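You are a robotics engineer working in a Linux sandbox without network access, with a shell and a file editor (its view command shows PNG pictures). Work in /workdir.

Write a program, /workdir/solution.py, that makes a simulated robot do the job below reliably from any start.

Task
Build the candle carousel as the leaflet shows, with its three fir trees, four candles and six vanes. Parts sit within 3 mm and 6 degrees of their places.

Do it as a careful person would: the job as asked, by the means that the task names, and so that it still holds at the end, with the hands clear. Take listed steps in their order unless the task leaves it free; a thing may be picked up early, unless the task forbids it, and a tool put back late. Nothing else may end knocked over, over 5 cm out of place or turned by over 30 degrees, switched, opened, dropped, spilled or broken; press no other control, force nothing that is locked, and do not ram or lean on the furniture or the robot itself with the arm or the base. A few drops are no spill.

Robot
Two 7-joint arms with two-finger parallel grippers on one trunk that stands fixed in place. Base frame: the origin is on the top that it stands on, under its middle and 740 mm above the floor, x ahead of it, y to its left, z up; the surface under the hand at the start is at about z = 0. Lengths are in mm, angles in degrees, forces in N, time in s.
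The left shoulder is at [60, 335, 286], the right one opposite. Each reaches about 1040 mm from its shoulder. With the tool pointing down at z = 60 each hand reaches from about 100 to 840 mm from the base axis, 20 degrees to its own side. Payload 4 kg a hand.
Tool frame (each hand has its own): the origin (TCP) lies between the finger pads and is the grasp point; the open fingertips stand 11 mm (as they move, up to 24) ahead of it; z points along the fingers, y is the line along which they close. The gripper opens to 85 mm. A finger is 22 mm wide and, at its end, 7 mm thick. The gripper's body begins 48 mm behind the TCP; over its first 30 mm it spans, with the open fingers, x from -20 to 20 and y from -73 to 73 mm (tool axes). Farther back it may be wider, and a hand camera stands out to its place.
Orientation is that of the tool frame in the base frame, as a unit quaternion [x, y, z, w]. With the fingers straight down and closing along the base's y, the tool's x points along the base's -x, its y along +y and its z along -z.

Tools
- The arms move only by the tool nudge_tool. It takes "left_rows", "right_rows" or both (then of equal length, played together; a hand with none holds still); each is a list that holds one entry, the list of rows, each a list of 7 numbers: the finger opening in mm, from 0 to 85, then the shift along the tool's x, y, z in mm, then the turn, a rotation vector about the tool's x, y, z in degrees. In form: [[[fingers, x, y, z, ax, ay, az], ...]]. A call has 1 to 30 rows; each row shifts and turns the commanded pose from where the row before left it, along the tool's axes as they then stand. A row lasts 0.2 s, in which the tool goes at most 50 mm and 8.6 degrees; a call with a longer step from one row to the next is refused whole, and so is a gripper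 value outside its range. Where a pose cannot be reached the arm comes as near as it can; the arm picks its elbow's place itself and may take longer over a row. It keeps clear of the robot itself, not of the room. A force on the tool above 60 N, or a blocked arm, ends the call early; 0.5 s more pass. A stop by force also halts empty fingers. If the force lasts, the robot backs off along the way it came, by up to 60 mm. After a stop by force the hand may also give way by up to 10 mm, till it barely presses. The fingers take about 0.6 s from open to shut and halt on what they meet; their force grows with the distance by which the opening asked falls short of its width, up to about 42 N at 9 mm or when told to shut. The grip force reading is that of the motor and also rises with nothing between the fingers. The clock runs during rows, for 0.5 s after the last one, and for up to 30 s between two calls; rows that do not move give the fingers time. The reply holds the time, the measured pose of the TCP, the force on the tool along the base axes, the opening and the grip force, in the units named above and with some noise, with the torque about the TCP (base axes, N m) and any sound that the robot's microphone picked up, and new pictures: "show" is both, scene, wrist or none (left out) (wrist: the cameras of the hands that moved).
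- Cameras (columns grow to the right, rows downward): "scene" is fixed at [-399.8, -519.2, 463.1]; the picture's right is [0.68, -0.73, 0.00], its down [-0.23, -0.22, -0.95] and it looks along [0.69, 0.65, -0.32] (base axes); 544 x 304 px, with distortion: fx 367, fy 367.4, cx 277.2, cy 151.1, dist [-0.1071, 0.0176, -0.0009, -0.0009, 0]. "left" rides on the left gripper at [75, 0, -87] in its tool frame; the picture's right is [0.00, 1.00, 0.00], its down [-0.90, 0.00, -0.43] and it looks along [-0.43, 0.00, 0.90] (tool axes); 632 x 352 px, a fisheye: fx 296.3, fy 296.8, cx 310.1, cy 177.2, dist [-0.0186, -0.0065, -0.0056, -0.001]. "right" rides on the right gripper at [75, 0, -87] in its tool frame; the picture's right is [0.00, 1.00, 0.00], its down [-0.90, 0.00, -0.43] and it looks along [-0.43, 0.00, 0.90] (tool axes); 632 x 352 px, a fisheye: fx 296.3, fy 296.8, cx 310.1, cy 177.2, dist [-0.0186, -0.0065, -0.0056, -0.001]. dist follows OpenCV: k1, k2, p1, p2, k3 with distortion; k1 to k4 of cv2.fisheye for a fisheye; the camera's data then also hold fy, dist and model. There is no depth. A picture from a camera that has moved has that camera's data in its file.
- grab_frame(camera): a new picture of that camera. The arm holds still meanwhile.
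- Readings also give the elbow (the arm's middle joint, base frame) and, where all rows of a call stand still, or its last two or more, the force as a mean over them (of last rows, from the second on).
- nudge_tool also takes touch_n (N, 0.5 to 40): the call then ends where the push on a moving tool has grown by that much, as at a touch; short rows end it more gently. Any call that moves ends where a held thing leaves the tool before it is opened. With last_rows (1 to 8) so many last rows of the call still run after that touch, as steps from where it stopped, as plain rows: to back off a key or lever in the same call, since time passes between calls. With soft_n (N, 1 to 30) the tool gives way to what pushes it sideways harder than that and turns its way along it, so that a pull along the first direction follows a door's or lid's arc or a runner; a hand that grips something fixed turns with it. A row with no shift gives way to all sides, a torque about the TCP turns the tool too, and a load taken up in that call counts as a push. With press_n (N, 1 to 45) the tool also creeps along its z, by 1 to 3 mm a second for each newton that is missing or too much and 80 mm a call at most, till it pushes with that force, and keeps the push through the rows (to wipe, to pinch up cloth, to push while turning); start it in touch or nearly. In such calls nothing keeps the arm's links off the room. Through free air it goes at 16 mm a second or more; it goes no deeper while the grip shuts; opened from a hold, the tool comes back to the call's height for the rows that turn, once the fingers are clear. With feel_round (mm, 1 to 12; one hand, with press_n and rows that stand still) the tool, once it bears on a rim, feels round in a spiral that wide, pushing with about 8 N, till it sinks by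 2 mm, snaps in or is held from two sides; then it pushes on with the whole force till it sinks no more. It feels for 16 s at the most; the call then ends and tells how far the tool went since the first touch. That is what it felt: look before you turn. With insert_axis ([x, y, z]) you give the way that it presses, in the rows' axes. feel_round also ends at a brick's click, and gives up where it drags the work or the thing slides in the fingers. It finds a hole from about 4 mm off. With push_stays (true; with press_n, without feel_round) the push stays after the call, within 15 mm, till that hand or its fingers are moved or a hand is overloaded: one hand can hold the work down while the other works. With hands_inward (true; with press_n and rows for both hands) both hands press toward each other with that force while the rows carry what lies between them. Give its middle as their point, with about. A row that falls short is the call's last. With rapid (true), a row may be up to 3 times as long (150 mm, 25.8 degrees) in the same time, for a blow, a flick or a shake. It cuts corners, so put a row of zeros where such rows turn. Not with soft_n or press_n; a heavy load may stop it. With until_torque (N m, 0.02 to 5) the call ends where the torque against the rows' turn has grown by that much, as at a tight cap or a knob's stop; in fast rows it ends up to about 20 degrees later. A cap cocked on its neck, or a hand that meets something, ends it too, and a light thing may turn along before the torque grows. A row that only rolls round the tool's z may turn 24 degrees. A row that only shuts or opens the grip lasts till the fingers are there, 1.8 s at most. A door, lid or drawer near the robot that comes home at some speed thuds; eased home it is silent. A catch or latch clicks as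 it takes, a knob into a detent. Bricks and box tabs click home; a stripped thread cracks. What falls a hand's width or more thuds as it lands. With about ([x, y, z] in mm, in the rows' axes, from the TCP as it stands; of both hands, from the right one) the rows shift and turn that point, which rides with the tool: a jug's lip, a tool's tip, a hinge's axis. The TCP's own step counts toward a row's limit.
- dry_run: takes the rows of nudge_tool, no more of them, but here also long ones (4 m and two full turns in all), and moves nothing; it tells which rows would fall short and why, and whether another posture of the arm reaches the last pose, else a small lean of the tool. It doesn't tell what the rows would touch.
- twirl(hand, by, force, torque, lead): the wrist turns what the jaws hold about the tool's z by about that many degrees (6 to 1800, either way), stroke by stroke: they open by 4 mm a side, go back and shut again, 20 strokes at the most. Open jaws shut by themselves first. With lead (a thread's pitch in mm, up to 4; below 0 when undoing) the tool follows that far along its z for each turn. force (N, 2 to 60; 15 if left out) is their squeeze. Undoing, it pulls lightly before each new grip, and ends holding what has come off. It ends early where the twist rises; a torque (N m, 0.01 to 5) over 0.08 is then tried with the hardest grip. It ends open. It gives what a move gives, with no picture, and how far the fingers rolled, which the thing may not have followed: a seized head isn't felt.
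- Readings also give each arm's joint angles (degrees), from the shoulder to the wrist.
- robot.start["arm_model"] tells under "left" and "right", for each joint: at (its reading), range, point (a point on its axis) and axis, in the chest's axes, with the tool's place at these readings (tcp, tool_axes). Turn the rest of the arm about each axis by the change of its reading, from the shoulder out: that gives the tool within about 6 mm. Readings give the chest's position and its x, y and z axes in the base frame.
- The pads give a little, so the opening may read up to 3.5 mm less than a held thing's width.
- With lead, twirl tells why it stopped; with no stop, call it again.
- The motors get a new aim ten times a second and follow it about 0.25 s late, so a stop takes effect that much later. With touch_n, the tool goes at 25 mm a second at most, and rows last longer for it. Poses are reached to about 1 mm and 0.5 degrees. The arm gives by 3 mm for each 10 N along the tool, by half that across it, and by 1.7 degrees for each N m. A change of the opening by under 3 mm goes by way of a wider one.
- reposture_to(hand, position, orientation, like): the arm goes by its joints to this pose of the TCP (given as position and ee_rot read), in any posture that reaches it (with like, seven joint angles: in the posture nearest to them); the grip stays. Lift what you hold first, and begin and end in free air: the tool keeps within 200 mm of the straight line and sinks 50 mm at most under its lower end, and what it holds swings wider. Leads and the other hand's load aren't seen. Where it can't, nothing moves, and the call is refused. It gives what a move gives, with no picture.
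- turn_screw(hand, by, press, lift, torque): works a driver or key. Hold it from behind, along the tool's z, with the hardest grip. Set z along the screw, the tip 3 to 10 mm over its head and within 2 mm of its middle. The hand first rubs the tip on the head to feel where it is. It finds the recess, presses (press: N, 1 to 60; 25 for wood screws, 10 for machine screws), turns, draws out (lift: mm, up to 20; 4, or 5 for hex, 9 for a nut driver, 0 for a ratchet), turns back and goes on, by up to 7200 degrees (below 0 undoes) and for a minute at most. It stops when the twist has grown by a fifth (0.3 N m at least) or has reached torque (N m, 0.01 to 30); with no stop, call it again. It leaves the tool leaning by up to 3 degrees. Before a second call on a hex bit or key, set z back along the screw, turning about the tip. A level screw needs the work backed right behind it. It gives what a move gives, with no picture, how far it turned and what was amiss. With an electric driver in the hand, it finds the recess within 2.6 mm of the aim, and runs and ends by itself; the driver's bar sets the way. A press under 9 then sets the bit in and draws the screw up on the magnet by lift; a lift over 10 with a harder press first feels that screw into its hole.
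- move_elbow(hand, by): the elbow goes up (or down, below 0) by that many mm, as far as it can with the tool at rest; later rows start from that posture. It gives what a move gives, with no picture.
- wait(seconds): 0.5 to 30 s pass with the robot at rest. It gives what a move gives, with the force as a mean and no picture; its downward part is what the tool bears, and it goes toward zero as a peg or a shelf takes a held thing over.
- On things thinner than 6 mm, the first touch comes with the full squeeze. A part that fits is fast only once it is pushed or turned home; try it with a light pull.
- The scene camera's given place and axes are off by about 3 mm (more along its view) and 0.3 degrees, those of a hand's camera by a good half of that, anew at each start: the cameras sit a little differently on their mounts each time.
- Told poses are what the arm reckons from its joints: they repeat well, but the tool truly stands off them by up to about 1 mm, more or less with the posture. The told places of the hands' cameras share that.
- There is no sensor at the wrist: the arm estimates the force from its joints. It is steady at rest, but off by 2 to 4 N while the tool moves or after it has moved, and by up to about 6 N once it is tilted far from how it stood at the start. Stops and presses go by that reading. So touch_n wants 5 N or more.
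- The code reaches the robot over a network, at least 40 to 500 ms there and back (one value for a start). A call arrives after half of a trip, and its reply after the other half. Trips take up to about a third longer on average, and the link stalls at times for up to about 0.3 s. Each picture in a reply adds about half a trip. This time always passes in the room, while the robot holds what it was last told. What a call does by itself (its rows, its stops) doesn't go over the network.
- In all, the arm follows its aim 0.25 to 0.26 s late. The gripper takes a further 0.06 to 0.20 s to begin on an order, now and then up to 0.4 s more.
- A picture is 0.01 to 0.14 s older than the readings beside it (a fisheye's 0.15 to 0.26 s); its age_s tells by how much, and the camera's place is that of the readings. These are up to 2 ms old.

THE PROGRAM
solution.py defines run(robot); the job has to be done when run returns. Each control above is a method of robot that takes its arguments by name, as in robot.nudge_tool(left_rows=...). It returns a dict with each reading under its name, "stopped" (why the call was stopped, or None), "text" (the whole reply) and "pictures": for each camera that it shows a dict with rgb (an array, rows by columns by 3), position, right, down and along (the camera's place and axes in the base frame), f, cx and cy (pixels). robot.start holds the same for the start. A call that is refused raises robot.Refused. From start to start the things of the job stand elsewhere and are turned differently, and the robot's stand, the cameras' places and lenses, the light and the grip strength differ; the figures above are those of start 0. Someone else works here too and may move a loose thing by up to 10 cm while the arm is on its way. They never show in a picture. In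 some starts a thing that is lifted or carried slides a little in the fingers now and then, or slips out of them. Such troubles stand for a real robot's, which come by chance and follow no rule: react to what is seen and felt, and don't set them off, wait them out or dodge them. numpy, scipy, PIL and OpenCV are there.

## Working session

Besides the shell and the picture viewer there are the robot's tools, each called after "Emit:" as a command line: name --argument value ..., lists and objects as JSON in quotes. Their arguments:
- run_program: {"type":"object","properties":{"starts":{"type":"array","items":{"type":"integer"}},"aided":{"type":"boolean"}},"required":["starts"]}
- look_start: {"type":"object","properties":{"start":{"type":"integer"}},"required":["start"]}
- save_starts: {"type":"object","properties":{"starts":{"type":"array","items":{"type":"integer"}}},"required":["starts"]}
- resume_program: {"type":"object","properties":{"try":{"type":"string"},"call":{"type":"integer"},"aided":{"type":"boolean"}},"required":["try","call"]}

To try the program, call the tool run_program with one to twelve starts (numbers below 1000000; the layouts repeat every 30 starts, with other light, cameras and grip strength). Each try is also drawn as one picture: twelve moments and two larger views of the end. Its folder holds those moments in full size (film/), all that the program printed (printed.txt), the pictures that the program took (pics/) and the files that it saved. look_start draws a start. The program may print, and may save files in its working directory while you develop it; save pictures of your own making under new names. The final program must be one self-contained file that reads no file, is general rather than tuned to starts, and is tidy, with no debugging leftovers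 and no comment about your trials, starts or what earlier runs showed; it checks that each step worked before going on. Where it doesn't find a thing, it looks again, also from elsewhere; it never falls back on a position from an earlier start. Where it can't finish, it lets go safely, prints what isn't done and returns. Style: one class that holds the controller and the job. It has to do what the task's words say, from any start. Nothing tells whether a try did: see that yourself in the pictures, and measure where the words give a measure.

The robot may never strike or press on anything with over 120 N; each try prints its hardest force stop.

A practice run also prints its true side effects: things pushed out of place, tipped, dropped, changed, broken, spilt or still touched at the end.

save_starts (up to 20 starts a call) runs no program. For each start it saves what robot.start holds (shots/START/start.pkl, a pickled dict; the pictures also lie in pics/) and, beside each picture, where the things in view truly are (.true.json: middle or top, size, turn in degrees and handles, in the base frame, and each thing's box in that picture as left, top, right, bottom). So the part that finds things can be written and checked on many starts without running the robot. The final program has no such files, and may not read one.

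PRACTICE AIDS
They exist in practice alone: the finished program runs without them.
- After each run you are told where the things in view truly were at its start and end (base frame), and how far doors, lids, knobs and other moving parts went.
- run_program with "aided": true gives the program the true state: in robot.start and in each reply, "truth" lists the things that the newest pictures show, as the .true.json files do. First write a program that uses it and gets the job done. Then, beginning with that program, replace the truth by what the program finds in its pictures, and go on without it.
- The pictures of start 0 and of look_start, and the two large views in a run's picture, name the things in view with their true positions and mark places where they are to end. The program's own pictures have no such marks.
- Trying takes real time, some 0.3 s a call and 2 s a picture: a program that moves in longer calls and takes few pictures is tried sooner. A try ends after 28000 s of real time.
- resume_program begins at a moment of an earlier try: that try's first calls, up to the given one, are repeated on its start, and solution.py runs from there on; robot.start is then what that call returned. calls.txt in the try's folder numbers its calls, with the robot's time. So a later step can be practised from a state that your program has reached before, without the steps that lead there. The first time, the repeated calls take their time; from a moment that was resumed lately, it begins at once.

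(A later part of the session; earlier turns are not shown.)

```bash
cd /workdir && sed -n 1,520p src/i_job.py
```

```text
# ---------------------------------------------------------------- the job

MOST_ACTIONS, MOST_SETBACKS_IN_A_ROW = 220, 14


class Setback(Exception):
    """Something did not go as planned."""


class Carousel:
    """Controls the robot, keeps track of the things on the table and builds the carousel."""

    def __init__(self, robot):
        self.robot = robot
        self.reading = robot.start
        self.aim = {hand: self.tool(hand) for hand in SIDES}
        self.opening = dict.fromkeys(SIDES, 85)
        self.held = dict.fromkeys(SIDES)
        self.way_out = dict.fromkeys(SIDES)
        self.offsets = {hand: mount_offset(robot.start["pictures"][hand]) for hand in SIDES}
        self.things, self.lost = [], []
        self.attempt = None
        self.moves_with_part = self.setbacks = 0
        self.inspected = False
        self.set_walls(690, max(self.aim["left"][1, 3], shoulder("left")[1]) + 200)

    # ------------------------------------------------------------ readings and plain moves

    def tool(self, hand):
        return frame(Rotation.from_quat(self.reading[f"{hand}_ee_rot"]).as_matrix(), self.reading[f"{hand}_position"])

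    def joints(self, hand):
        return np.array(self.reading[f"{hand}_joint angles"], float)

    def gap(self, hand):
        return self.reading[f"{hand}_finger_gap"]

    def command(self, hand, goal, control, **arguments):
        """Calls one of the robot's controls and checks what came of it. Tells whether it ended at a touch."""
        self.reading = control(**arguments)
        stopped, tool = self.reading["stopped"] or "", self.tool(hand)
        touched = "as much as was asked" in stopped
        fell_short = not touched and (stopped or apart(tool, goal) > 8)
        if touched:
            way = unit(goal[:3, 3] - self.aim[hand][:3, 3])
            goal = shift(*way * (way @ (tool - goal)[:3, 3])) @ goal
        if apart(tool, goal) > 1.6:
            goal = frame(goal[:3, :3], tool[:3, 3])
        self.aim[hand] = tool if fell_short else goal
        for holder, held in self.held.items():
            if held:
                held.thing.pose = self.tool(holder) @ inverse(held.pose)
            if held and (self.gap(holder) < 0.4 * held.width or holder == hand and "left the tool" in stopped):
                self.held[holder] = None
                self.lose(held.thing)
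                raise Setback(f"the {held.thing.kind.name} left the {holder} hand")
        if fell_short:
            raise Setback(f"the {hand} hand did not get to its goal: {stopped}")
        return touched

    def follow(self, hand, poses, **options):
        """Takes the tool through the poses, one a row. Tells whether that ended at a touch."""
        for first in range(0, len(poses), 30):
            part = [self.aim[hand], *poses[first:first + 30]]
            rows = [[self.opening[hand], *carry(inverse(a), b[:3, 3]), *twist(a, b)] for a, b in zip(part, part[1:])]
            options[f"{hand}_rows"] = [np.array(rows, float).tolist()]
            if self.command(hand, part[-1], self.robot.nudge_tool, **options):
                return True
        return False

    def glide(self, hand, goal, stride=30, **options):
        """Moves the tool in a straight line, so many mm a row."""
        start = self.aim[hand]
        way, rotation = goal[:3, 3] - start[:3, 3], twist(start, goal)
        shares = np.linspace(0, 1, int(max(length(way) / stride, length(rotation) / 5)) + 2)[1:]
        return self.follow(hand, [frame(start[:3, :3] @ Rotation.from_rotvec(share * rotation, degrees=True).as_matrix(),
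                                        start[:3, 3] + share * way) for share in shares], **options)

    def fingers(self, hand, opening):
        if opening != self.opening[hand]:
            self.opening[hand] = opening
            self.follow(hand, [self.aim[hand]] * 2)

    def narrow(self, hand, opening):
        self.fingers(hand, min(self.opening[hand], opening))

    def look(self, hand):
        self.follow(hand, [self.aim[hand]], show="wrist")
        other = OTHER_HAND[hand]
        balls = np.vstack([arm_balls(hand, self.joints(hand)), arm_balls(other, self.joints(other)),
                           carry_balls(self.tool(other), hand_balls(round(self.gap(other))))])
        return make_view(self.reading["pictures"][hand], self.tool(hand)[:3, 3], self.gap(hand), self.offsets[hand], balls)

    # ------------------------------------------------------------ keeping clear

    def set_walls(self, back, side):
        self.back, self.side = back, side
        self.fixtures = surroundings(back, side) + ROBOT_FEET

    def others(self, *things):
        return [thing for thing in self.things if all(thing is not other for other in things)]

    def clearances(self, balls, skip=None):
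        """How far the balls are from each fixture and from each thing that is not in a hand."""
        gaps = [clearance(balls, solid) for solid in self.fixtures]
        for thing in self.others(skip, *(held.thing for held in self.held.values() if held)):
            model = thing.kind.model
            near = balls[length(balls[:, :3] - carry(thing.pose, model.middle)) < model.radius + balls[:, 3] + 60]
            near = carry_balls(inverse(thing.pose), near)
            gaps.append(min(clearance(near, solid) for solid in model.solids) if len(near) else 60)
        return np.array(gaps)

    def body(self, hand, joints):
        """Balls that cover the arm, the hand and its load at these joint angles."""
        tool, held = links(hand, joints)[1], self.held[hand]
        load = [carry_balls(tool @ inverse(held.pose), held.thing.kind.model.balls)] if held else []
        return np.vstack([arm_balls(hand, joints), carry_balls(tool, hand_balls(round(self.gap(hand)))), *load])

    def stance(self, hand, tool, gaps, way=np.zeros(3), rise=0, skip=None, margin=1.5):
        """How the arm can be at this pose with these finger gaps, and go out along the way with the last; or None."""
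        outside = shift(*way) @ tool
        for swing in (0, 30, -30):
            inner = posture(hand, tool, swing)
            outer = None if inner is None else posture(hand, outside, swing)
            if outer is None or np.abs(outer - inner).max() > 60:
                continue
            fingers = [carry_balls(tool, hand_balls(round(gap))) for gap in gaps]
            balls = np.vstack([*fingers[:-1], swept(fingers[-1], UP * rise), swept(fingers[-1] + (0, 0, rise, 0), way - UP * rise),
                               arm_balls(hand, inner), arm_balls(hand, outer)])
            room = np.append(self.clearances(balls, skip), gap_between(balls, arm_balls(OTHER_HAND[hand], PARKED)) - 15)
            if room.min() > margin:
                strain = np.exp(-min(joint_room(inner), joint_room(outer)) / 10) + abs(swing) / 30
                strain += max(-SIDES[hand] * tool[1, 3], 0) / 150
                return Record(hand=hand, tool=tool, joints=inner, way=way, balls=balls,
                              outside=Record(tool=outside, joints=outer), cost=strain + 3 * np.exp(-room / 6).sum())
        return None

    def effort(self, stance, thing=None):
        """The stance's cost, with that of getting there and of having failed on the thing in the like of it."""
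        failed = [other for other in (thing.failures if thing else []) if length(twist(other.tool, stance.tool)) < 40]
        return stance.cost + np.abs(stance.outside.joints - self.joints(stance.hand)).max() / 200 + 2 * len(failed)

    @staticmethod
    def exits(hand, stop):
        """The stop itself, and stops above it, behind it and nearer to the shoulder."""
        inward = unit((shoulder(hand) - stop.tool[:3, 3]) * (1, 1, 0))
        swing = np.clip(stop.joints[2], -30, 30)
        tools = [shift(*UP * rise + aside) @ stop.tool for rise in (0, 50, 110, 190, 290)
                 for aside in (np.zeros(3), -70 * stop.tool[:3, 2], 100 * inward, 220 * inward)][1:]
        stops = [Record(tool=tool, joints=posture(hand, tool, swing)) for tool in tools]
        return [stop] + [stop for stop in stops if stop.joints is not None]

    def route(self, hand, goal):
        """The legs of the shortest way by the joints that keeps clear of everything; or None."""
        other = self.body(OTHER_HAND[hand], self.joints(OTHER_HAND[hand]))

        @lru_cache(None)
        def room(first, second):
            count = int(np.abs(np.subtract(second, first) * JOINT_LEVERS).max() / 12) + 2
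            balls = np.vstack([self.body(hand, joints) for joints in np.linspace(first, second, count)])
            return np.append(self.clearances(balls), gap_between(balls, other) / 2)

        start = Record(tool=self.aim[hand], joints=self.joints(hand))
        at_start, at_goal = (room(tuple(stop.joints), tuple(stop.joints)) for stop in (start, goal))
        if at_goal[-1] < 3 or at_goal.min() < -1:
            return None
        at_ends = np.minimum(np.minimum(at_start, at_goal), 35)
        needed = np.minimum(at_ends - 2, 0.6 * at_ends)
        routes = [[start, up, down, goal] for up, down in product(self.exits(hand, start), self.exits(hand, goal))]
        routes.sort(key=lambda stops: sum(apart(a.tool, b.tool) + 60 * (a is not b) for a, b in zip(stops, stops[1:])))
        for stops in routes:
            legs = [(a, b) for a, b in zip(stops, stops[1:]) if a is not b]
            if all((room(tuple(a.joints), tuple(b.joints)) > needed).all()
                   for a, b in sorted(legs, key=lambda leg: apart(leg[0].tool, leg[1].tool))):
                return legs
        return None

    def swing(self, hand, start, stop):
        """Turns all joints evenly from one stop to the next, in stages so short that the arm makes no detour."""
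        stages = int(np.abs((stop.joints - start.joints) * JOINT_LEVERS).max() / 220) + 1
        for joints in np.linspace(start.joints, stop.joints, stages + 1)[1:]:
            tool = links(hand, joints)[1]
            try:
                self.command(hand, tool, partial(self.robot.reposture_to, hand=hand), position=tool[:3, 3].tolist(),
                             orientation=Rotation.from_matrix(tool[:3, :3]).as_quat().tolist(), like=joints.tolist())
            except self.robot.Refused:
                self.glide(hand, tool)

    def travel(self, hand, goal, detours=True):
        legs = self.route(hand, goal)
        for parked in (OTHER_HAND[hand], hand):
            if legs is None and detours:
                self.park(parked)
                legs = self.route(hand, goal)
        if legs is None:
            raise Setback(f"there is no free way for the {hand} hand")
        for leg in legs:
            self.swing(hand, *leg)

    def park(self, hand):
        tool = links(hand, PARKED)[1]
        if apart(self.aim[hand], tool) > 5:
            self.travel(hand, Record(tool=tool, joints=PARKED), detours=False)

    def approach(self, stance):
        """Goes to the outer end of the stance's way, with the other arm well out of it."""
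        other = OTHER_HAND[stance.hand]
        if gap_between(stance.balls, self.body(other, self.joints(other))) < 60:
            self.park(other)
        self.travel(stance.hand, stance.outside)

    def withdraw(self, hand):
        way, self.way_out[hand] = self.way_out[hand], None
        if way is not None:
            self.glide(hand, shift(*way) @ self.aim[hand], 20)

    # ------------------------------------------------------------ finding things

    def overlook(self, x, y, height=420):
        """A list with one view straight down from about this place; empty if no hand can get there."""
        place = shift(np.clip(x, 180, self.back - 230), min(y, self.side - 190), height)
        for hand, facing in product(sorted(SIDES, key=lambda hand: -y * SIDES[hand]), (90, 0, -90, 180)):
            stance = self.stance(hand, place @ turn("z", facing) @ DOWNWARD @ turn("y", 25), [85], margin=25)
            if stance and not self.held[hand]:
                self.park(OTHER_HAND[hand])
                self.travel(hand, stance)
                self.fingers(hand, 85)
                return [self.look(hand)]
        return []

    def look_around(self, pose):
        """Views of a place from four sides."""
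        views = [view for x, y, _ in pose[:3, 3] + 110 * spokes(4) for view in
                 self.overlook(x, y - 40, height=310) or self.overlook(x, y - 40)]
        return views or self.look_along()

    def look_along(self):
        """Views of the whole table, from other places than those of the survey."""
        rows = np.arange(self.side - WORKPLACE, self.side - 60, 130)
        return [view for x, y in zip(cycle((270, 450)), rows) for view in self.overlook(x, y, height=380)]

    def survey(self):
        """Lifts the hands, goes along the table to find the walls, and then finds the things."""
        for hand in SIDES:
            self.glide(hand, shift(z=max(400 - self.aim[hand][2, 3], 0)) @ self.aim[hand])
        views, side, first = [], None, shoulder("left")[1]
        for y in np.arange(first, first + 800, 170):
            self.set_walls(self.back, max(self.side, y + 200))
            views += self.overlook(370, y)
            side = find_wall(views, 1, (first + 100, y + 420), (100, 690))
            if side:
                break
        self.set_walls(self.back, side or self.side)
        if self.side - y > 280:
            views += self.overlook(370, self.side)
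        for y in np.arange(first - 170, self.side - WORKPLACE - 90, -170):
            views += self.overlook(370, y)
        self.set_walls(find_wall(views, 0, (600, 900), (self.side - WORKPLACE, self.side)) or self.back, self.side)
        self.things = find_leaflets(views, self.back, self.side)
        for kind in KINDS:
            self.things += search(views, kind, kind.usual, self.table_places(), self.things, kind.count)
            for _ in range(kind.count - len(self.all_of(kind))):
                self.miss(kind)

    def table_places(self):
        return grid((-40, self.back - 12), (self.side - WORKPLACE, self.side - 12), (0, 0), 3)

    def all_of(self, kind):
        return [thing for thing in self.things if thing.kind is kind]

    def carried_by(self, thing):
        return [other for other in self.things if other.seat and other.seat.parent is thing]

    def move(self, thing, pose):
        """Notes a thing's new pose; what sits on it goes along."""
        for other in self.carried_by(thing):
            self.move(other, pose @ inverse(thing.pose) @ other.pose)
        thing.pose = pose

    def lose(self, thing):
        """Notes that a thing has to be looked for, and so has what sat on it."""
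        self.things = self.others(thing)
        self.lost.append(thing)
        for other in self.carried_by(thing):
            self.lose(other)

    def miss(self, kind):
        self.lose(new_thing(kind, shift(*self.table_places().mean(0)), 0))

    def locate(self, thing, views, turns=True):
        """Finds a thing again, at or near its noted place. Tells whether it has all but kept that place."""
        kind, others, noted = thing.kind, self.others(thing), thing.pose
        if thing.seat or self.carried_by(thing):
            pose, thing.merit = settle_seated(views, kind, noted, solids_of(others), turns, self.carried_by(thing))
        else:
            pose, support = settle(views, kind, noted, solids_of(others), LEVEL, 12)
            thing.merit = support * likeness(views, [unexplained(view, others) for view in views], kind, pose)
            if thing.merit < FAIR_MERIT:
                places = self.table_places()
                places = places[length((places - carry(noted, kind.model.middle))[:, :2]) < 140]
                for found in search(views, kind, [noted], places, others, 1):
                    if found.merit > thing.merit + 0.05:
                        pose, thing.merit = found.pose, found.merit
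        if thing.merit < LEAST_MERIT:
            self.lose(thing)
            raise Setback(f"the {kind.name} is not where it should be")
        self.move(thing, pose)
        return apart(pose, noted) < 10 and length(twist(pose, noted)) < 8

    def check(self, thing, views):
        """Makes sure that a part sits all the way down in its seat."""
        self.locate(thing, views)
        if thing.pose[2, 3] > (thing.seat.parent.pose @ thing.seat.pose)[2, 3] + 3:
            thing.seat = None
            raise Setback(f"the {thing.kind.name} is not all the way down")

    def in_a_seat(self, kind, views):
        """The parts of this kind that the views show in seats that were taken to be free."""
        found = []
        for seat in [seat for step in STEPS if step.kind is kind for seat in self.free_seats(step)]:
            pose, merit = settle_seated(views, kind, seat.parent.pose @ seat.pose, solids_of(self.things))
            if merit > 1.4 * LEAST_MERIT and apart(pose, seat.parent.pose @ seat.pose) < 4:
                found.append(new_thing(kind, pose, merit, seat))
        return found

    def seek(self):
        """Looks for a lost thing around the place where it was last, and then all over the table."""
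        lost = self.lost[0]
        views = self.look_around(lost.pose)
        for thing in self.things:
            if thing.kind is not LEAFLET and not thing.seat and length((thing.pose - lost.pose)[:2, 3]) < 150:
                with suppress(Setback):
                    self.locate(thing, views, turns=False)
        found = self.in_a_seat(lost.kind, views) or search_fallen(views, lost.kind, self.table_places(), self.things)
        if not any(thing.seat or thing.merit > FAIR_MERIT for thing in found):
            found += search_fallen(self.look_along(), lost.kind, self.table_places(), self.things)
        del self.lost[0]
        if not found:
            raise Setback(f"the {lost.kind.name} is not to be seen")
        self.things.append(max(found, key=lambda thing: thing.merit))
        self.things[-1].failures = lost.failures

    def inspect(self):
        """Checks each part of the finished carousel that is in sight."""
        views = self.look_around(self.all_of(BASE)[0].pose)
        for step in STEPS:
            for thing in self.all_of(step.kind):
                if len(colours_shown(views, step.kind, thing.pose, solids_of(self.others(thing)))) > 20:
                    self.locate(thing, views, turns=False)
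        self.inspected = True

    def measure_grip(self, hand, view):
        """Finds out how the held part sits in the fingers. That it has slid is believed only on good evidence."""
        held = self.held[hand]

        def refit(slide, slack=(3, 0.7, 3, 1, 5, 1), reaches=(14, 10, 6, 4, 2, 2)):
            start = view.tool @ shift(z=15) @ slide @ shift(z=-15) @ inverse(held.pose)
            return fit([view], held.thing.kind.model, start, slack, axes=view.tool[:3, :3], reaches=reaches)

        pose, support = refit(np.eye(4), (0.7, 0.5, 0.7, 0.5, 1, 1), (3, 2, 2))
        slides = product((0, 7), range(-36, 37, 12)) if support < 0.55 else [(0, 0)]
        slid = best_fit(refit(shift(z=out) @ turn("y", angle)) for out, angle in slides)
        if slid[1] > support + 0.1:
            pose, support = slid
        held.thing.pose, held.thing.merit, held.pose = pose, support, inverse(pose) @ view.tool

    # ------------------------------------------------------------ choosing grips

    def free_seats(self, step):
        taken = [thing.seat for thing in self.all_of(step.kind) if thing.seat]
        return [Record(parent=parent, pose=pose) for parent in self.all_of(step.parent) for pose in step.seats
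                if not any(seat.parent is parent and seat.pose is pose for seat in taken)]

    def placings(self, step, hand, grip):
        """The stances in which the hand can put the part into a free seat with this grip."""
        if not grip.places:
            return []
        stances, way = [], aiming_way(step, grip)
        for seat, angle in product(self.free_seats(step), step.spins):
            pose = spin(seat.parent.pose @ seat.pose, angle)
            stance = self.stance(hand, shift(z=1.5) @ pose @ grip.pose, (grip.width, grip.width + 10),
                                 pose[:3, :3] @ way, step.depth, margin=0.5)
            if stance:
                stances.append(Record(seat=seat, angle=angle, **vars(stance)))
        return stances

    def outlook(self, step, hand, grip):
        """A cost for what remains to be done once the hand has the part in this grip."""
        return min([stance.cost for stance in self.placings(step, hand, grip)], default=12 if grip.places else 18)

    def pickings(self, step, thing, hand, grip):
        """The stances in which the hand can take the resting part with this grip, a little higher where need be."""
        stances = []
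        for angle in step.spins if is_upright(thing.pose) or thing.kind is VANE else range(0, 360, 10):
            tool = spin(thing.pose, angle) @ grip.skew @ grip.pose
            if tool[2, 2] > -0.35:
                continue
            tips = np.vstack([carry_balls(tool, hand_balls(gap)) for gap in (grip.width, grip.opening)])
            for rise in np.arange(max(floor_of(thing) + 2 - lowest(tips), 0), 6, 2)[:2]:
                stance = self.stance(hand, shift(z=rise) @ tool, (grip.width, grip.opening), UP * step.lift, skip=thing)
                if stance:
                    stance.cost += 2 * max(rise - 2.5, 0)
                    stances.append(stance)
                    break
        return stances

    def choose_pick(self, step, thing):
        best, least = None, np.inf
        for grip, hand in product(sorted(step.grips, key=lambda grip: grip.cost), SIDES):
            stances = self.pickings(step, thing, hand, grip) if grip.cost < least else []
            to_come = self.outlook(step, hand, grip) if stances else np.inf
            for stance in stances:
                lean = between(stance.tool[:3, 2], -UP) / 40
                cost = grip.cost + lean + self.effort(stance, thing) + to_come
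                if cost < least:
                    best, least = (grip, stance), cost
        return best

    # ------------------------------------------------------------ handling parts

    def take(self, hand, thing, grip, tool, way):
        """Comes in against the way, shuts the fingers and checks that they have the part."""
        self.glide(hand, shift(*way) @ tool)
        self.way_out[hand] = way
        if not self.glide(hand, tool, 5, touch_n=9) or apart(self.tool(hand), tool) < 3:
            self.fingers(hand, 0)
            if 0.5 * grip.width < self.gap(hand) < grip.opening - 4:
                self.held[hand] = Record(thing=thing, pose=inverse(thing.pose @ grip.skew) @ tool,
                                         width=self.gap(hand), places=grip.places)
                return
            self.fingers(hand, grip.opening)
        if not self.held[OTHER_HAND[hand]]:
            self.lose(thing)
        raise Setback(f"the {hand} hand did not get hold of the {thing.kind.name}")

    def let_go(self, hand, play=10):
        held, self.held[hand] = self.held[hand], None
        self.fingers(hand, min(held.width + play, 85))

    def shove(self, thing):
        """Pushes a part that lies in a tight spot out into the open with shut fingers; tells whether it could."""
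        balls = carry_balls(thing.pose, thing.kind.model.balls)

        def room(moved):
            return min(self.clearances(moved + (0, 0, 5, 0), thing)[1:].min(), moved[:, 0].min(), 45)

        if not -6 < room(balls) < 35:
            return False
        ways = [way * reach for way, reach in product(spokes(36), (40, 80, 130))
                if room(swept(balls, way * reach)) > min(room(balls), 0) - 3]
        ways.sort(key=lambda way: length(way) / 10 - room(balls + (*way, 0)))
        for way, tilt, hand, facing in product(ways[:20], TILTS, SIDES, range(0, 360, 90)):
            behind = balls[(balls[:, :3] @ way).argmin(), :3] - 20 * unit(way)
            tool = shift(*behind) @ turn("z", heading(way) + facing) @ DOWNWARD @ turn("y", tilt) @ shift(z=-20)
            tool = shift(z=floor_of(thing) + 2.5 - lowest(carry_balls(tool, hand_balls(0)))) @ tool
            stance = self.stance(hand, tool, [0], UP * 60)
            if (stance and self.stance(hand, tool, [0], way, skip=thing)
                    and self.stance(hand, shift(*way) @ tool, [0], UP * 60, skip=thing)):
                self.fingers(hand, 0)
                self.approach(stance)
                self.lose(thing)
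                self.way_out[hand], thing.failures = stance.way, []
                if not self.glide(hand, tool, 5, touch_n=9):
                    self.glide(hand, shift(*way) @ tool, 5, touch_n=9)
                return True
        return False

    def pick(self, step):
        """Goes to one of the step's loose parts, and picks it up if it still lies as noted."""
        loose = [thing for thing in self.all_of(step.kind) if not thing.seat]
        if not (loose and self.all_of(step.parent)):
            self.miss(step.parent if loose else step.kind)
            return
        parent = self.all_of(step.parent)[0]
        for thing in sorted(loose, key=lambda thing: (len(thing.failures), apart(thing.pose, parent.pose))):
            choice = self.choose_pick(step, thing)
            if choice:
                break
        if (not choice or len(thing.failures) > 2) and self.shove(thing):
            return
        if not choice:
            self.lose(thing)
            raise Setback(f"no hand can get at the {step.kind.name}")
        grip, stance = choice
        hand = stance.hand
        self.attempt, self.moves_with_part = (thing, stance), 0
        self.narrow(hand, grip.opening)
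        self.approach(stance)
        self.fingers(hand, grip.opening)
        if self.locate(thing, [self.look(hand)]):
            exact = [near for near in self.pickings(step, thing, hand, grip) if length(twist(near.tool, stance.tool)) < 12]
            if exact:
                stance = min(exact, key=lambda near: length(twist(near.tool, stance.tool)))
                self.take(hand, thing, grip, stance.tool, stance.way)
                self.withdraw(hand)

    def meeting(self, giver, grip, pose):
        """Stances for both hands, leaning apart and low over free table, in which the taker gets this grip."""
        held, taker = self.held[giver], OTHER_HAND[giver]
        poses = {giver: held.pose, taker: pose}
        left, right = poses["left"], poses["right"]
        sideways = unit(right[:3, 2] - left[:3, 2])
        ahead = unit(np.cross(left[:3, 2] + right[:3, 2] - 0.1 * left[:3, 0] * (left[:3, 2] @ right[:3, 2] < -0.99), sideways))
        level = inverse(frame(np.array([ahead, sideways, np.cross(ahead, sideways)]).T, held.thing.kind.model.middle))
        places = []
        for spot in grid((200, 480), (-300, 420), (0, 0), 70):
            crowding = np.exp(-np.maximum(self.clearances(as_balls([spot], 60))[1:], -20) / 25).sum()
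            places += [(crowding + height / 80, shift(*spot + UP * height)) for height in (90, 150, 230, 340)]
        turns = [((abs(yaw) + 2 * abs(lean) + min(2 * abs(roll), 120)) / 90, turn("z", yaw) @ turn("x", lean) @ turn("y", roll))
                 for yaw, lean, roll in product((0, 35, -35), (0, 30, -30), (0, 40, -40, 90, -90, 180))]
        best, least = None, np.inf
        for (first, place), (second, rotation) in sorted(product(places, turns), key=lambda pair: pair[0][0] + pair[1][0]):
            if first + second + 0.3 > least:
                break
            part = place @ rotation @ level
            if any(posture(hand, part @ poses[hand], 0) is None for hand in SIDES):
                continue
            giving = self.stance(giver, part @ held.pose, [held.width + 16], -60 * (part @ held.pose)[:3, 2], margin=15)
            taking = giving and self.stance(taker, part @ pose, [grip.opening], -60 * (part @ pose)[:3, 2], margin=15)
            if not taking:
```

```bash
cd /workdir && sed -n 520,720p src/i_job.py
```

```text
            if not taking:
                continue
            cost = first + second + self.effort(giving, held.thing) + self.effort(taking)
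            if (cost < least and gap_between(giving.balls, taking.balls) > 1
                    and gap_between(arm_balls(giver, giving.joints), arm_balls(taker, taking.joints)) > 30
                    and self.clearances(carry_balls(part, held.thing.kind.model.balls)).min() > 20):
                best, least = (giving, taking), cost
        return best

    def hand_over(self, step, giver):
        """Passes the part to the other hand, in the grip that brings it nearest to its seat; tells whether it could."""
        held, taker = self.held[giver], OTHER_HAND[giver]
        in_the_way = np.vstack([carry_balls(held.pose, hand_balls(round(held.width + play))) for play in (0, 16)])
        options = []
        for grip in step.grips:
            if not np.allclose(grip.skew, np.eye(4)):
                continue
            fingers = np.vstack([hand_balls(grip.width), swept(hand_balls(grip.opening), -60 * UP)])
            poses = [turn("z", angle) @ grip.pose for angle in step.spins]
            gaps = [gap_between(in_the_way, carry_balls(pose, fingers)) for pose in poses]
            to_come = self.outlook(step, taker, grip) if max(gaps) > 3 else np.inf
            options += [(to_come + grip.cost + 20 / gap, grip, pose) for gap, pose in zip(gaps, poses) if gap > 3]
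        for _, grip, pose in sorted(options, key=lambda option: option[0])[:8]:
            stances = self.meeting(giver, grip, pose)
            if stances:
                break
        else:
            return False
        giving, taking = stances
        self.attempt = held.thing, giving
        self.travel(giver, giving)
        self.narrow(taker, grip.opening)
        self.travel(taker, taking.outside, detours=False)
        self.fingers(taker, grip.opening)
        self.measure_grip(giver, self.look(giver))
        seen, _ = fit([self.look(taker)], held.thing.kind.model, held.thing.pose, (2, 2, 2, 1, 1, 1), reaches=(10, 6, 4, 2))
        self.take(taker, held.thing, grip, seen @ pose, taking.way)
        self.held[taker].pose, self.way_out[taker], self.way_out[giver] = pose, None, giving.way
        self.let_go(giver, 16)
        self.withdraw(giver)
        return True

    def free_spots(self, radius, near):
        spots = [spot for spot in grid((150, 510), (-330, 510), (0, 0), 30)
                 if self.clearances(as_balls([spot], radius))[1:].min() > 25]
        return sorted(spots, key=lambda spot: length(spot - near))

    def put_on_table(self, stance):
        hand, held = stance.hand, self.held[stance.hand]
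        pose = stance.tool @ inverse(held.pose)
        self.approach(stance)
        self.way_out[hand] = stance.way
        self.glide(hand, shift(z=15) @ stance.tool)
        self.glide(hand, shift(z=-6) @ stance.tool, 2, touch_n=6)
        self.let_go(hand, 16)
        held.thing.pose = pose
        self.withdraw(hand)

    def set_down(self, step, hand):
        """Stands the held part on a free spot from which a hand can put it in; tells whether there is one."""
        held = self.held[hand]
        takers = [(other, grip) for grip in step.grips[:3] for other in SIDES if self.placings(step, other, grip)]
        for spot in self.free_spots(step.kind.model.radius, self.all_of(BASE)[0].pose[:3, 3] * (1, 0.5, 0)):
            standing = new_thing(step.kind, shift(*spot), 1)
            stances = [self.stance(hand, spin(standing.pose, angle) @ held.pose, (held.width, held.width + 16),
                                   UP * step.lift) for angle in step.spins]
            if any(stances) and any(self.pickings(step, standing, other, grip) for other, grip in takers):
                self.put_on_table(min(filter(None, stances), key=self.effort))
                return True
        return False

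    def lay_down(self, hand):
        """Lowers the held part onto a free spot as it hangs in the fingers, and lets go of it."""
        held = self.held[hand]
        model = held.thing.kind.model
        height = max(carry(inverse(held.pose), model.cloud)[:, 2].max(), 28)
        spots = [spot for more in (50, 0) for spot in self.free_spots(model.radius + more, self.aim[hand][:3, 3])]
        for spot in spots:
            stances = [self.stance(hand, shift(*spot + UP * height) @ turn("z", angle) @ DOWNWARD,
                                   (held.width, held.width + 16), UP * 60) for angle in range(0, 360, 45)]
            if any(stances):
                self.put_on_table(min(filter(None, stances), key=self.effort))
                self.lose(held.thing)
                return
        raise Setback(f"there is no free spot for the {held.thing.kind.name}")

    def lower_into(self, hand, goal, depth):
        """Lowers the held part by touch, trying around the aim while it lands on the rim."""
        def height():
            return self.tool(hand)[2, 3] - goal[2, 3]

        along, aside = np.cross(goal[:3, 1], UP), goal[:3, 1]
        offsets = sorted(product(np.arange(-3, 4) * 0.95, repeat=2), key=lambda pair: np.hypot(pair[0], 1.3 * pair[1]))
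        above = depth + 9
        for x, y in offsets[:25]:
            aim = shift(*x * along + y * aside) @ goal
            self.glide(hand, shift(z=above) @ aim, 15)
            touched = self.glide(hand, shift(z=depth - 7) @ aim, 1.5, touch_n=7)
            if height() < depth - 4:
                break
            above = height() + 4
            self.glide(hand, shift(z=4) @ self.aim[hand])
        else:
            raise Setback(f"the {self.held[hand].thing.kind.name} does not go in")
        for force in (9, 12, 16):
            if not touched or height() > 2.5:
                self.glide(hand, shift(z=-5 - height()) @ self.aim[hand], 5 if depth > 30 else 2.5, touch_n=force)
                touched = True

    def put_in(self, step, stance):
        hand, seat = stance.hand, stance.seat
        held, planned, parent = self.held[hand], self.held[hand].pose, seat.parent
        self.attempt = held.thing, stance
        self.approach(stance)
        view = self.look(hand)
        self.measure_grip(hand, view)
        slid = between(held.pose[2, :3], planned[2, :3]) > 8
        if not self.locate(parent, [view], turns=len(step.seats) > 1) or slid:
            return
        mouth = piece(parent.kind.model, carry(seat.pose, UP * step.depth), np.clip(step.depth, 16, 60))
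        seen, _ = fit([view], mouth, parent.pose, (1, 1, 0.2, 0, 0, 0), solids_of(self.others(parent)), reaches=(3, 2, 2))
        pose = spin(seen @ seat.pose, stance.angle)
        self.way_out[hand] = UP * (step.depth + 30)
        self.lower_into(hand, pose @ held.pose, step.depth)
        self.let_go(hand)
        held.thing.pose, held.thing.seat = pose, seat
        self.glide(hand, shift(z=30) @ self.aim[hand], 15)
        self.check(held.thing, [self.look(hand)])
        self.withdraw(hand)
        self.setbacks = 0

    def bring(self, hand):
        """Takes the part in this hand one move nearer to its seat, or lays it down to begin anew."""
        held = self.held[hand]
        step = next(step for step in STEPS if step.kind is held.thing.kind)
        self.moves_with_part += 1
        self.measure_grip(hand, self.look(hand))
        stances = self.placings(step, hand, held)
        if self.moves_with_part > 7 or held.thing.merit < 0.3 or not self.free_seats(step):
            self.lay_down(hand)
        elif stances:
            self.put_in(step, min(stances, key=lambda stance: self.effort(stance, held.thing)))
        elif not (held.places and step.kind is not VANE and self.set_down(step, hand) or self.hand_over(step, hand)):
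            self.lay_down(hand)

    def still_out(self, step):
        return step.kind.count - sum(bool(thing.seat) for thing in self.all_of(step.kind))

    def advance(self):
        """Does whatever comes next."""
        for hand in SIDES:
            self.withdraw(hand)
        holders = [hand for hand in SIDES if self.held[hand]]
        steps = [step for step in STEPS if self.still_out(step)]
        if not self.things:
            self.survey()
        elif self.lost:
            self.seek()
        elif holders:
            self.bring(holders[0])
        elif steps:
            self.pick(steps[0])
        else:
            self.inspect()

    def try_to(self, action, *arguments):
        self.attempt = None
        try:
            action(*arguments)
        except (Setback, self.robot.Refused) as setback:
            print(f"Setback: {setback}")
            self.setbacks += 1
            if self.attempt:
                thing, stance = self.attempt
                thing.failures.append(stance)

    def build(self):
        for _ in range(MOST_ACTIONS):
            if self.inspected or self.setbacks > MOST_SETBACKS_IN_A_ROW:
                break
            self.try_to(self.advance)
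        for hand in SIDES:
            self.try_to(self.withdraw, hand)
        for hand in SIDES:
            if self.held[hand]:
                self.try_to(self.lay_down, hand)
        for hand in (*SIDES, *SIDES):
            self.try_to(self.park, hand)
        left_out = [f"{self.still_out(step)} x {step.kind.name}" for step in STEPS if self.still_out(step)]
        print("Not done: " + ", ".join(left_out) + " not in place." if left_out else "The carousel is built.")


def run(robot):
    Carousel(robot).build()
```

```bash
cd /workdir && cat src/a_geom.py src/b_parts.py src/h_steps.py src/g_arm.py
```

```text
"""Builds the candle carousel with two arms, guided by the two hand cameras.

Every part has a small solid model. Its colour gives a first place, its edges the exact one.
Grips and ways are chosen against a model of the table, and each part is set down by touch.
Lengths are in mm and angles in degrees; a pose is a 4 x 4 matrix in the base frame.
"""
from contextlib import suppress
from functools import lru_cache, partial
from itertools import cycle, product
from types import SimpleNamespace as Record

import cv2
import numpy as np
from scipy import ndimage
from scipy.spatial.distance import cdist
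from scipy.spatial.transform import Rotation

# ---------------------------------------------------------------- geometry


def shift(x=0.0, y=0.0, z=0.0):
    pose = np.eye(4)
    pose[:3, 3] = x, y, z
    return pose


def turn(axis, angle):
    i, j = {"x": (1, 2), "y": (2, 0), "z": (0, 1)}[axis]
    cos, sin = np.cos(np.radians(angle)), np.sin(np.radians(angle))
    pose = np.eye(4)
    pose[i, i], pose[i, j], pose[j, i], pose[j, j] = cos, -sin, sin, cos
    return pose


def frame(axes, origin):
    pose = np.eye(4)
    pose[:3, :3], pose[:3, 3] = axes, origin
    return pose


def inverse(pose):
    return frame(pose[:3, :3].T, -pose[:3, :3].T @ pose[:3, 3])


def carry(pose, points):
    return np.asarray(points, float) @ pose[:3, :3].T + pose[:3, 3]


def carry_balls(pose, balls):
    return np.column_stack([carry(pose, balls[:, :3]), balls[:, 3]])


def as_balls(points, radius):
    return np.column_stack([points, np.full(len(points), radius)])


def length(vectors):
    return np.sqrt(np.sum(np.square(vectors), axis=-1))


def unit(vectors):
    return vectors / np.maximum(length(vectors), 1e-9)[..., None]


def wrap(angle, period=360.0):
    return (angle + period / 2) % period - period / 2


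def heading(vector):
    return np.degrees(np.arctan2(vector[1], vector[0]))


def between(a, b):
    return np.degrees(np.arccos(np.clip(a @ b, -1, 1)))


def apart(a, b):
    return length(a[:3, 3] - b[:3, 3])


def twist(a, b):
    """The rotation vector, in the axes of pose a, that turns it into pose b."""
    return Rotation.from_matrix(a[:3, :3].T @ b[:3, :3]).as_rotvec(degrees=True)


def spokes(count, first=0.0):
    angles = np.radians(first + np.arange(count) * 360.0 / count)
    return np.stack([np.cos(angles), np.sin(angles), 0 * angles], -1)


def grid(x, y, z, step):
    return np.stack(np.meshgrid(*(np.arange(low, high + 1e-6, step) for low, high in (x, y, z))), -1).reshape(-1, 3)


def thin_out(points, step):
    return points[np.unique(np.floor(points / step), axis=0, return_index=True)[1]]


UP = np.array([0.0, 0.0, 1.0])
DOWNWARD = turn("x", 180)

# ---------------------------------------------------------------- solid models
# A solid is convex. Each row of its edges holds a point, the edge's direction and the normals
# of the two faces that meet there.


def edge_rows(points, directions, first, second):
    return np.hstack(np.broadcast_arrays(points, directions, first, second))


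def edge_line(a, b, first, second, spacing):
    count = max(2, round(length(b - a) / spacing))
    along = (np.arange(count)[:, None] + 1) / (count + 1)
    return edge_rows(a + along * (b - a), unit(b - a), first, second)


def convex(corners, normals, edges, **more):
    """Besides its faces, a solid has planes that touch its corners, so that they tell distances well."""
    planes = np.vstack([normals, unit(np.array([way for way in product((-1, 0, 1), repeat=3) if any(way)]))])
    limits = (corners @ planes.T).max(0)
    return Record(corners=corners, normals=normals, offsets=limits[:len(normals)], planes=planes, limits=limits,
                  edges=np.vstack(edges), **more)


def clearance(balls, solid):
    """The least distance between a solid and some balls, each given as x, y, z and radius."""
    return ((balls[:, :3] @ solid.planes.T - solid.limits).max(1) - balls[:, 3]).min()


def prism(outline, low, high, pose=np.eye(4), spacing=2.5):
    """A convex outline, given anticlockwise, drawn out along z."""
    bottom = carry(pose, [(x, y, low) for x, y in outline])
    top = carry(pose, [(x, y, high) for x, y in outline])
    up = pose[:3, 2]
    sides = unit(np.cross(np.roll(top, -1, 0) - top, up))
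    edges = []
    for i, side in enumerate(sides):
        k = (i + 1) % len(sides)
        edges += [edge_line(top[i], top[k], up, side, spacing),
                  edge_line(bottom[i], bottom[k], -up, side, spacing),
                  edge_line(bottom[k], top[k], side, sides[k], spacing)]
    return convex(np.vstack([bottom, top]), np.vstack([sides, up, -up]), edges)


def block(x, y, z, pose=np.eye(4), spacing=2.5):
    return prism([(x[0], y[0]), (x[1], y[0]), (x[1], y[1]), (x[0], y[1])], *z, pose, spacing)


def turned(*profile, sides=32):
    """The solids of a part turned about z, from its (radius, height) pairs."""
    out, round_about = spokes(sides), spokes(sides, 90)
    solids = []
    for (r0, z0), (r1, z1) in zip(profile, profile[1:]):
        if z1 <= z0:
            continue
        bottom, top = out * r0 + UP * z0, out * r1 + UP * z1
        before, side, after = (unit(spokes(sides, k * 180 / sides) * (z1 - z0) + UP * (r0 - r1)) for k in (-1, 0, 1))
        edges = [edge_line(*ends, max(2.5, (z1 - z0) / 25)) for ends in zip(bottom, top, before, after)]
        smooth = solids and solids[-1].radius == r0 and between(solids[-1].normals[0], side[0]) < 35
        if smooth:
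            solids[-1].edges[-sides:, 6:9] = side
        else:
            edges.append(edge_rows(bottom, round_about, -UP, side))
        edges.append(edge_rows(top, round_about, UP, side))
        solids.append(convex(np.vstack([bottom, top]), np.vstack([side, UP, -UP]), edges, radius=r1))
    return solids


def round_hole(pose, radius, count=24):
    return edge_rows(carry(pose, spokes(count) * radius), spokes(count, 90), UP, UP)


def square_hole(pose, side):
    corners = carry(pose, spokes(4, 45) * side / np.sqrt(2))
    return np.vstack([edge_line(corners[i - 1], corners[i], UP, UP, side / 5) for i in range(4)])


def piece(model, point, reach):
    """The model with only those edges that lie near the point."""
    near = length(model.edges[:, :3] - point) < reach
    return Record(**{**vars(model), "edges": model.edges[near], "is_hole": model.is_hole[near]})


def shape(solids, holes=()):
    """A model: its edges for measuring, a cloud on its skin for keeping clear, a few inner points for finding."""
    edges = np.vstack([solid.edges for solid in solids] + list(holes))
    is_hole = np.arange(len(edges)) >= sum(len(solid.edges) for solid in solids)
    skin = []
    for solid in solids:
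        points = grid(*zip(solid.corners.min(0) + 1, solid.corners.max(0)), step=4)
        depth = (solid.offsets - points @ solid.normals.T).min(1)
        skin.append(points[(depth >= 0) & (depth < 4)])
    skin = np.vstack(skin)
    cloud = np.vstack([thin_out(edges[:, :3], 2.5), skin])
    middle = skin.mean(0)
    return Record(solids=solids, edges=edges, is_hole=is_hole, cloud=cloud, middle=middle,
                  radius=length(cloud - middle).max(), balls=as_balls(thin_out(cloud, 10), 2),
                  inner=skin[(np.arange(30) * 0.618 % 1 * len(skin)).astype(int)])


# ---------------------------------------------------------------- the kit
# A part's origin is the middle of the end that goes in first; its z points up when it is in place.

TABLE, GREEN, RED, BRASS, PALE, DARK, OTHER = range(7)
BLADE = shift(z=21.5) @ turn("x", 35.5)
BLADE_EDGE = [(38, 6.6), (93, 20), (98, 17), (104, 5)]
BASE_HOLES = [shift(*spoke * 92 + UP * 28) for spoke in spokes(4, 45)]
TURNTABLE_HOLES = [shift(*spoke * 43 + UP * 12) for spoke in spokes(3)]
HUB_HOLES = [turn("z", angle) @ shift(28, 0, 22) for angle in range(0, 360, 60)]
VANE_STANDS = [turn("z", angle) @ shift(24, y, 30) for angle in (-90, 90) for y in (-68, 0, 68)]

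SHAPES = {
    "base": shape(turned((115, 3), (115, 28), sides=64) + turned((16, 28), (16, 32.5))
                  + turned((2.8, 32.5), (2.8, 221.5), (1.2, 224), sides=16),
                  [round_hole(hole, 10.5) for hole in BASE_HOLES]),
    "turntable": shape(turned((62, 0), (62, 12), sides=64) + turned((14, 12), (14, 34)),
                       [round_hole(hole, 10.5) for hole in TURNTABLE_HOLES] + [round_hole(shift(z=34), 3.2)]),
    "tree": shape(turned((9.7, 0), (9.7, 16), (16, 16), (16, 24), (11.5, 32), (13, 32), (13, 40), (8.8, 51),
                         (8.8, 60), (1, 69))),
    "socket": shape(turned((9.7, 0), (9.7, 20), (15, 20), (15, 30)), [round_hole(shift(z=30), 8.7)]),
    "candle": shape(turned((6.9, 0), (6.9, 65), (6.3, 67.1), (4.4, 68.8), (0.8, 70), sides=24)),
    "column": shape(turned((15.8, 0), (15.8, 9), (9.4, 9), (9.4, 30), (10.8, 50), (10.8, 60), (9.4, 80), (9.4, 101),
                           (15.8, 101), (15.8, 110)), [round_hole(shift(z=110), 5.3)]),
    "hub": shape(turned((38.8, 0), (38.8, 22), sides=64) + turned((11, 22), (11, 40), (9, 42)),
                 [square_hole(hole, 8.3) for hole in HUB_HOLES] + [round_hole(shift(z=42), 3.3)]),
    "vane": shape([block((-4, 4), (-4, 4), (0, 15.5)), block((-6, 38), (-6, 6), (15.5, 27.5)),
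                   prism([(x, -y) for x, y in BLADE_EDGE] + BLADE_EDGE[::-1], -1.5, 1.5, BLADE)]),
    "candle rack": shape([block((-98, 98), (-22, 22), (0, 26), spacing=5)]),
    "vane rack": shape([block((-88, 88), (-38, 38), (0, 30), spacing=5)],
                       [square_hole(hole, 9) for hole in VANE_STANDS]),
    "leaflet": shape([prism([(0, 0), (182, 0), (148, 265)], -210, 210, turn("x", 90), spacing=12)]),
}


def kind(name, count, colour, symmetry, usual, fallen=()):
    """The ways to rest, as delivered and after a fall, are given as (roll, pitch, height of the lowest point)."""
    model = SHAPES[name]

    def resting(roll, pitch, height):
        pose = turn("y", pitch) @ turn("x", roll)
        return shift(z=height - carry(pose, model.cloud)[:, 2].min()) @ pose

    return Record(name=name, model=model, count=count, colour=colour, symmetry=symmetry,
                  usual=[resting(*way) for way in usual], fallen=[resting(*way) for way in fallen])


STANDING = (0, 0, 0)
LEAFLET = kind("leaflet", 1, OTHER, 360, [STANDING])
BASE = kind("base", 1, DARK, 90, [(0, 0, 3)])
VANE_RACK = kind("vane rack", 1, DARK, 180, [STANDING])
CANDLE_RACK = kind("candle rack", 1, PALE, 180, [STANDING])
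TURNTABLE = kind("turntable", 1, PALE, 120, [STANDING], [(0, 18, 0), (0, 155, 0), (0, 180, 0)])
HUB = kind("hub", 1, DARK, 60, [STANDING], [(0, 25, 0), (0, 90, 0), (0, 146, 0)])
COLUMN = kind("column", 1, RED, 0, [STANDING], [(0, 90, 0)])
CANDLE = kind("candle", 4, RED, 0, [(0, 0, 8)], [STANDING, (0, 90, 0), (0, 65, 0)])
TREE = kind("tree", 3, GREEN, 0, [STANDING], [(0, 101, 0)])
SOCKET = kind("socket", 4, BRASS, 0, [STANDING], [(0, 75, 0), (0, 180, 0)])
VANE = kind("vane", 6, PALE, 360, [(-82, -5.1, 0), (0, 3, 15)],
            [(162.3, 0, 0), (124.2, 0, 0), (-48, 7.4, 0), (-40.4, 9.7, 0), (0, -90, 0)])
KINDS = [BASE, VANE_RACK, CANDLE_RACK, TURNTABLE, HUB, COLUMN, CANDLE, TREE, SOCKET, VANE]

# ---------------------------------------------------------------- grips and steps
# A grip's pose is that of the tool in the part's frame. With some grips the part can be put in its place;
# the others only serve to pick it up and to pass it on.

TILTS = (0, 20, -20, 36, -36, 50, -50)


def grip(pose, width, cost, places, play=18, skew=np.eye(4)):
    """The skew is by how much the hand comes in askew; the part turns to suit the pads as they shut."""
    return Record(pose=pose, width=width, opening=min(width + play, 85), cost=cost, places=places, skew=skew)


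def across(height, width, depth, tilts=TILTS, best=0, corner=0):
    """Grips that meet a round part's axis at this height, so far ahead of the TCP and toward the pads' lower corner.

    With a tilt below 0 the camera is on the low side.
    """
    return [grip(shift(z=height) @ DOWNWARD @ turn("y", tilt) @ shift(corner * np.sign(tilt), 0, -depth), width,
                 abs(tilt - best) / 12, abs(tilt) < 60) for tilt in tilts]


def sideways(*girths):
    """Grips from the side of a round part, for each (height, width); in the order of choice, wide and narrow."""
    return [grip(shift(z=height) @ DOWNWARD @ turn("y", side * (90 + lean)) @ shift(z=-19), width,
                 7 + number + abs(lean) / 15 + (play < 18), False, play)
            for number, (height, width) in enumerate(girths)
            for side, lean, play in product((1, -1), (0, 20, -20, 40, -40), (18, 8))]


def endways(height, width, aside=0):
    """Grips that close along a round part's axis."""
    return by_flats(shift(0, -aside, height) @ turn("x", 90), width, (10, 10), play=10, tilts=(0,))


def by_edge(pose, width):
    """Grips on a flat piece whose edge points along the pose's x."""
    return [grip(pose @ turn("y", -90) @ turn("z", side), width, 1, False, 22) for side in (90, -90)]


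def by_flats(pose, width, costs, places=False, play=14, skew=0, tilts=TILTS):
    """Grips down the pose's z on its two y faces, with the pads' lower corner. Each side for the camera has a cost."""
    return [grip(pose @ turn("z", side) @ DOWNWARD @ turn("y", tilt) @ shift(7 * np.sign(tilt), 0, -20.5), width,
                 cost + abs(tilt) / 12, places, play, pose @ turn("x", skew) @ inverse(pose))
            for side, cost in zip((180, 0), costs) for tilt in tilts]


def vane_grips():
    grips = by_flats(shift(12, 0, 21.5), 12, (0, 2), places=True)
    for roll, skew in product((0, 90, 180, 270), (0, 25, -25)):
        bar = shift(21, 0, 21.5) @ turn("x", roll)
        grips += by_flats(bar, 12, (3, 3), roll == 0, 11, skew) if skew else by_flats(bar, 12, (0.5, 0.8)) * (roll != 0)
    for roll in (90, 270):
        grips += by_flats(turn("x", roll) @ turn("z", 90), 8, (3, 3))
    for angle in (0, 45, -45, 90, -90):
        grips += by_edge(BLADE @ shift(84) @ turn("z", angle) @ shift(16), 3)
    return grips


def step(kind, parent, seats, depth, hover, lift, grips):
    """The seats are in the parent's frame, and so deep below their mouths. The part is aimed from hover above that."""
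    grips = [grip for grip in grips if all(clearance(carry_balls(grip.pose, hand_balls(grip.opening)), solid) > 0.5
                                           for solid in kind.model.solids)]
    return Record(kind=kind, parent=parent, seats=seats, depth=depth, hover=hover, lift=lift, grips=grips,
                  spins=[0] if kind.symmetry == 360 else range(0, 360, 30))


def aiming_way(step, grip):
    """The way from the seat, in the part's axes, to where the camera sees the mouth past the held part."""
    camera = Record(eye=carry(grip.pose, MOUNT[:3, 3]))
    for aside in range(0, 50, 8):
        way = UP * (step.depth + step.hover) - aside * unit(camera.eye * (1, 1, 0))
        if not hidden(camera, spokes(8) * min(step.hover / 4, 11) + UP * step.depth - way, step.kind.model, np.eye(4), 1).any():
            break
    return way


STEPS = [
    step(TURNTABLE, BASE, [shift(z=32.5)], 191.5, 90, 110,
         across(28, 28, 14, (-36, -44, 40, 0), -36) + by_edge(shift(60, 0, 6), 12)),
    step(TREE, TURNTABLE, [hole @ shift(z=-8) for hole in TURNTABLE_HOLES], 8, 50, 90,
         across(38, 26, 16) + sideways((3, 19), (20, 32), (53, 18))),
    step(SOCKET, BASE, [hole @ shift(z=-12) for hole in BASE_HOLES], 12, 50, 70,
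         across(25, 30, 16, corner=3) + across(6, 19, 19, (180, 150, -150)) + sideways((6, 19), (25, 30)) + endways(15, 30)),
    step(CANDLE, SOCKET, [shift(z=8.5)], 21.5, 50, 80,
         across(56, 14, 14) + sideways((16, 14), (0, 14), (38, 14), (62, 14)) + endways(35, 70)),
    step(COLUMN, BASE, [shift(z=66.5)], 157.5, 60, 80,
         across(104, 32, 11) + across(55, 22, 14, (50, -50)) + sideways((55, 22), (4, 32), (106, 32))
         + endways(4.5, 9, 14) + endways(105.5, 9, 14)),
    step(HUB, BASE, [shift(z=176.5)], 47.5, 90, 90,
         across(35, 22, 14) + by_edge(shift(40, 0, 11), 22)),
    step(VANE, HUB, [hole @ shift(z=-15.5) for hole in HUB_HOLES], 15.5, 25, 70, vane_grips()),
]


# ---------------------------------------------------------------- the arms

SIDES = {"left": 1, "right": -1}
OTHER_HAND = {"left": "right", "right": "left"}
UPPER_ARM, FOREARM, HAND_LENGTH = 420.8, 314.4, 309.5
JOINT_MIDDLES = np.array([0, 0, 0, 77, 0, 0, 0])
JOINT_LEVERS = np.array([10, 10, 8, 9, 6, 6, 3.5])
PARKED = np.array([0, -15, 0, 70, 0, 62, 0])
JOINT_SPANS = np.array([170, 122, 170, 67, 170, 114, 170])


def shoulder(hand):
    return np.array([60, 330 * SIDES[hand], 286])


def posture(hand, tool, swing):
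    """The joint angles that reach the pose with the third joint at this angle, or None."""
    side = SIDES[hand]
    wrist = tool[:3, 3] - HAND_LENGTH * tool[:3, 2] - shoulder(hand)
    cosine = (wrist @ wrist - UPPER_ARM ** 2 - FOREARM ** 2) / (2 * UPPER_ARM * FOREARM)
    if abs(cosine) > 1:
        return None
    bend = np.degrees(np.arccos(cosine))
    ahead, aside, along = carry(shift(z=UPPER_ARM) @ turn("z", side * swing) @ turn("y", bend), UP * FOREARM)
    if length(wrist[:2]) < abs(aside) + 40:
        return None
    out = np.sqrt(wrist[0] ** 2 + wrist[1] ** 2 - aside ** 2)
    bearing, lean = heading(wrist) - heading((out, aside)), heading((wrist[2], out)) - heading((along, ahead))
    forearm = turn("z", bearing) @ turn("y", lean) @ turn("z", side * swing) @ turn("y", bend)
    rest = forearm[:3, :3].T @ tool[:3, :3]
    joints = np.array([-side * bearing, lean, swing, bend, side * heading(rest[:, 2]), between(rest[2], UP),
                       side * heading((rest[2, 0], -rest[2, 1]))])
    return joints if joint_room(joints) > 0 and joints[5] > 12 else None


def joint_room(joints):
    return (JOINT_SPANS - np.abs(joints - JOINT_MIDDLES)).min()


def links(hand, joints):
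    """The elbow's place and the tool's pose at these joint angles."""
    side = SIDES[hand]
    elbow = shift(*shoulder(hand)) @ turn("z", -side * joints[0]) @ turn("y", joints[1]) @ shift(z=UPPER_ARM)
    wrist = elbow @ turn("z", side * joints[2]) @ turn("y", joints[3]) @ shift(z=FOREARM)
    return elbow[:3, 3], (wrist @ turn("z", side * joints[4]) @ turn("y", joints[5])
                          @ turn("z", side * joints[6] + 180) @ shift(z=HAND_LENGTH))


def arm_balls(hand, joints):
    """Balls that cover the arm from above the shoulder to the wrist."""
    elbow, tool = links(hand, joints)
    upper, fore = np.linspace(shoulder(hand), elbow, 11)[5:], np.linspace(elbow, carry(tool, -HAND_LENGTH * UP), 8)
    return np.vstack([as_balls(upper, 60), as_balls(fore[1:], 58), as_balls([elbow], 76)])


@lru_cache(None)
def hand_balls(gap):
    """Balls that cover the gripper, its camera and the last link, in the tool frame."""
    tip, (inner, outer, crank) = finger(gap)
    half = gap / 2
    pad = [(x, half + 4, tip - 4, 4) for x in (-7, 0, 7)]
    pad += [(x, half + 6, tip - back, 6) for x in (-5, 5) for back in (11, 19, 27, 35)]
    levers = [(x, y, z, 8) for y, z in np.linspace(inner, (13, -77), 5)[:3] for x in (-12, 0, 12)]
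    levers += [(x, y, z, 9) for y, z in [(inner + outer) / 2, *np.linspace(outer, crank, 3)] for x in (-5, 5)]
    side = np.array(pad + levers + [(0, 20, -68, 20), (56, 24, -154, 28)])
    middle = [(0, 0, -68, 20), (0, 0, -105, 38), (-42, 0, -92, 18), (-42, 0, -112, 18), (82, 0, -99, 22),
              (55, 0, -120, 12), *((0, 0, -back, 45) for back in range(150, 271, 30))]
    return np.vstack([side, side * (1, -1, 1, 1), middle])


def swept(balls, way, step=15):
    """The balls at places along a straight way, closer together at its beginning."""
    shares = np.linspace(0, 1, int(length(way) / step) + 2) ** 1.5
    return np.vstack([balls + (*way * share, 0) for share in shares])


def lowest(balls):
    return (balls[:, 2] - balls[:, 3]).min()


def gap_between(first, second):
    return (cdist(first[:, :3], second[:, :3]) - first[:, 3:] - second[:, 3]).min()
```

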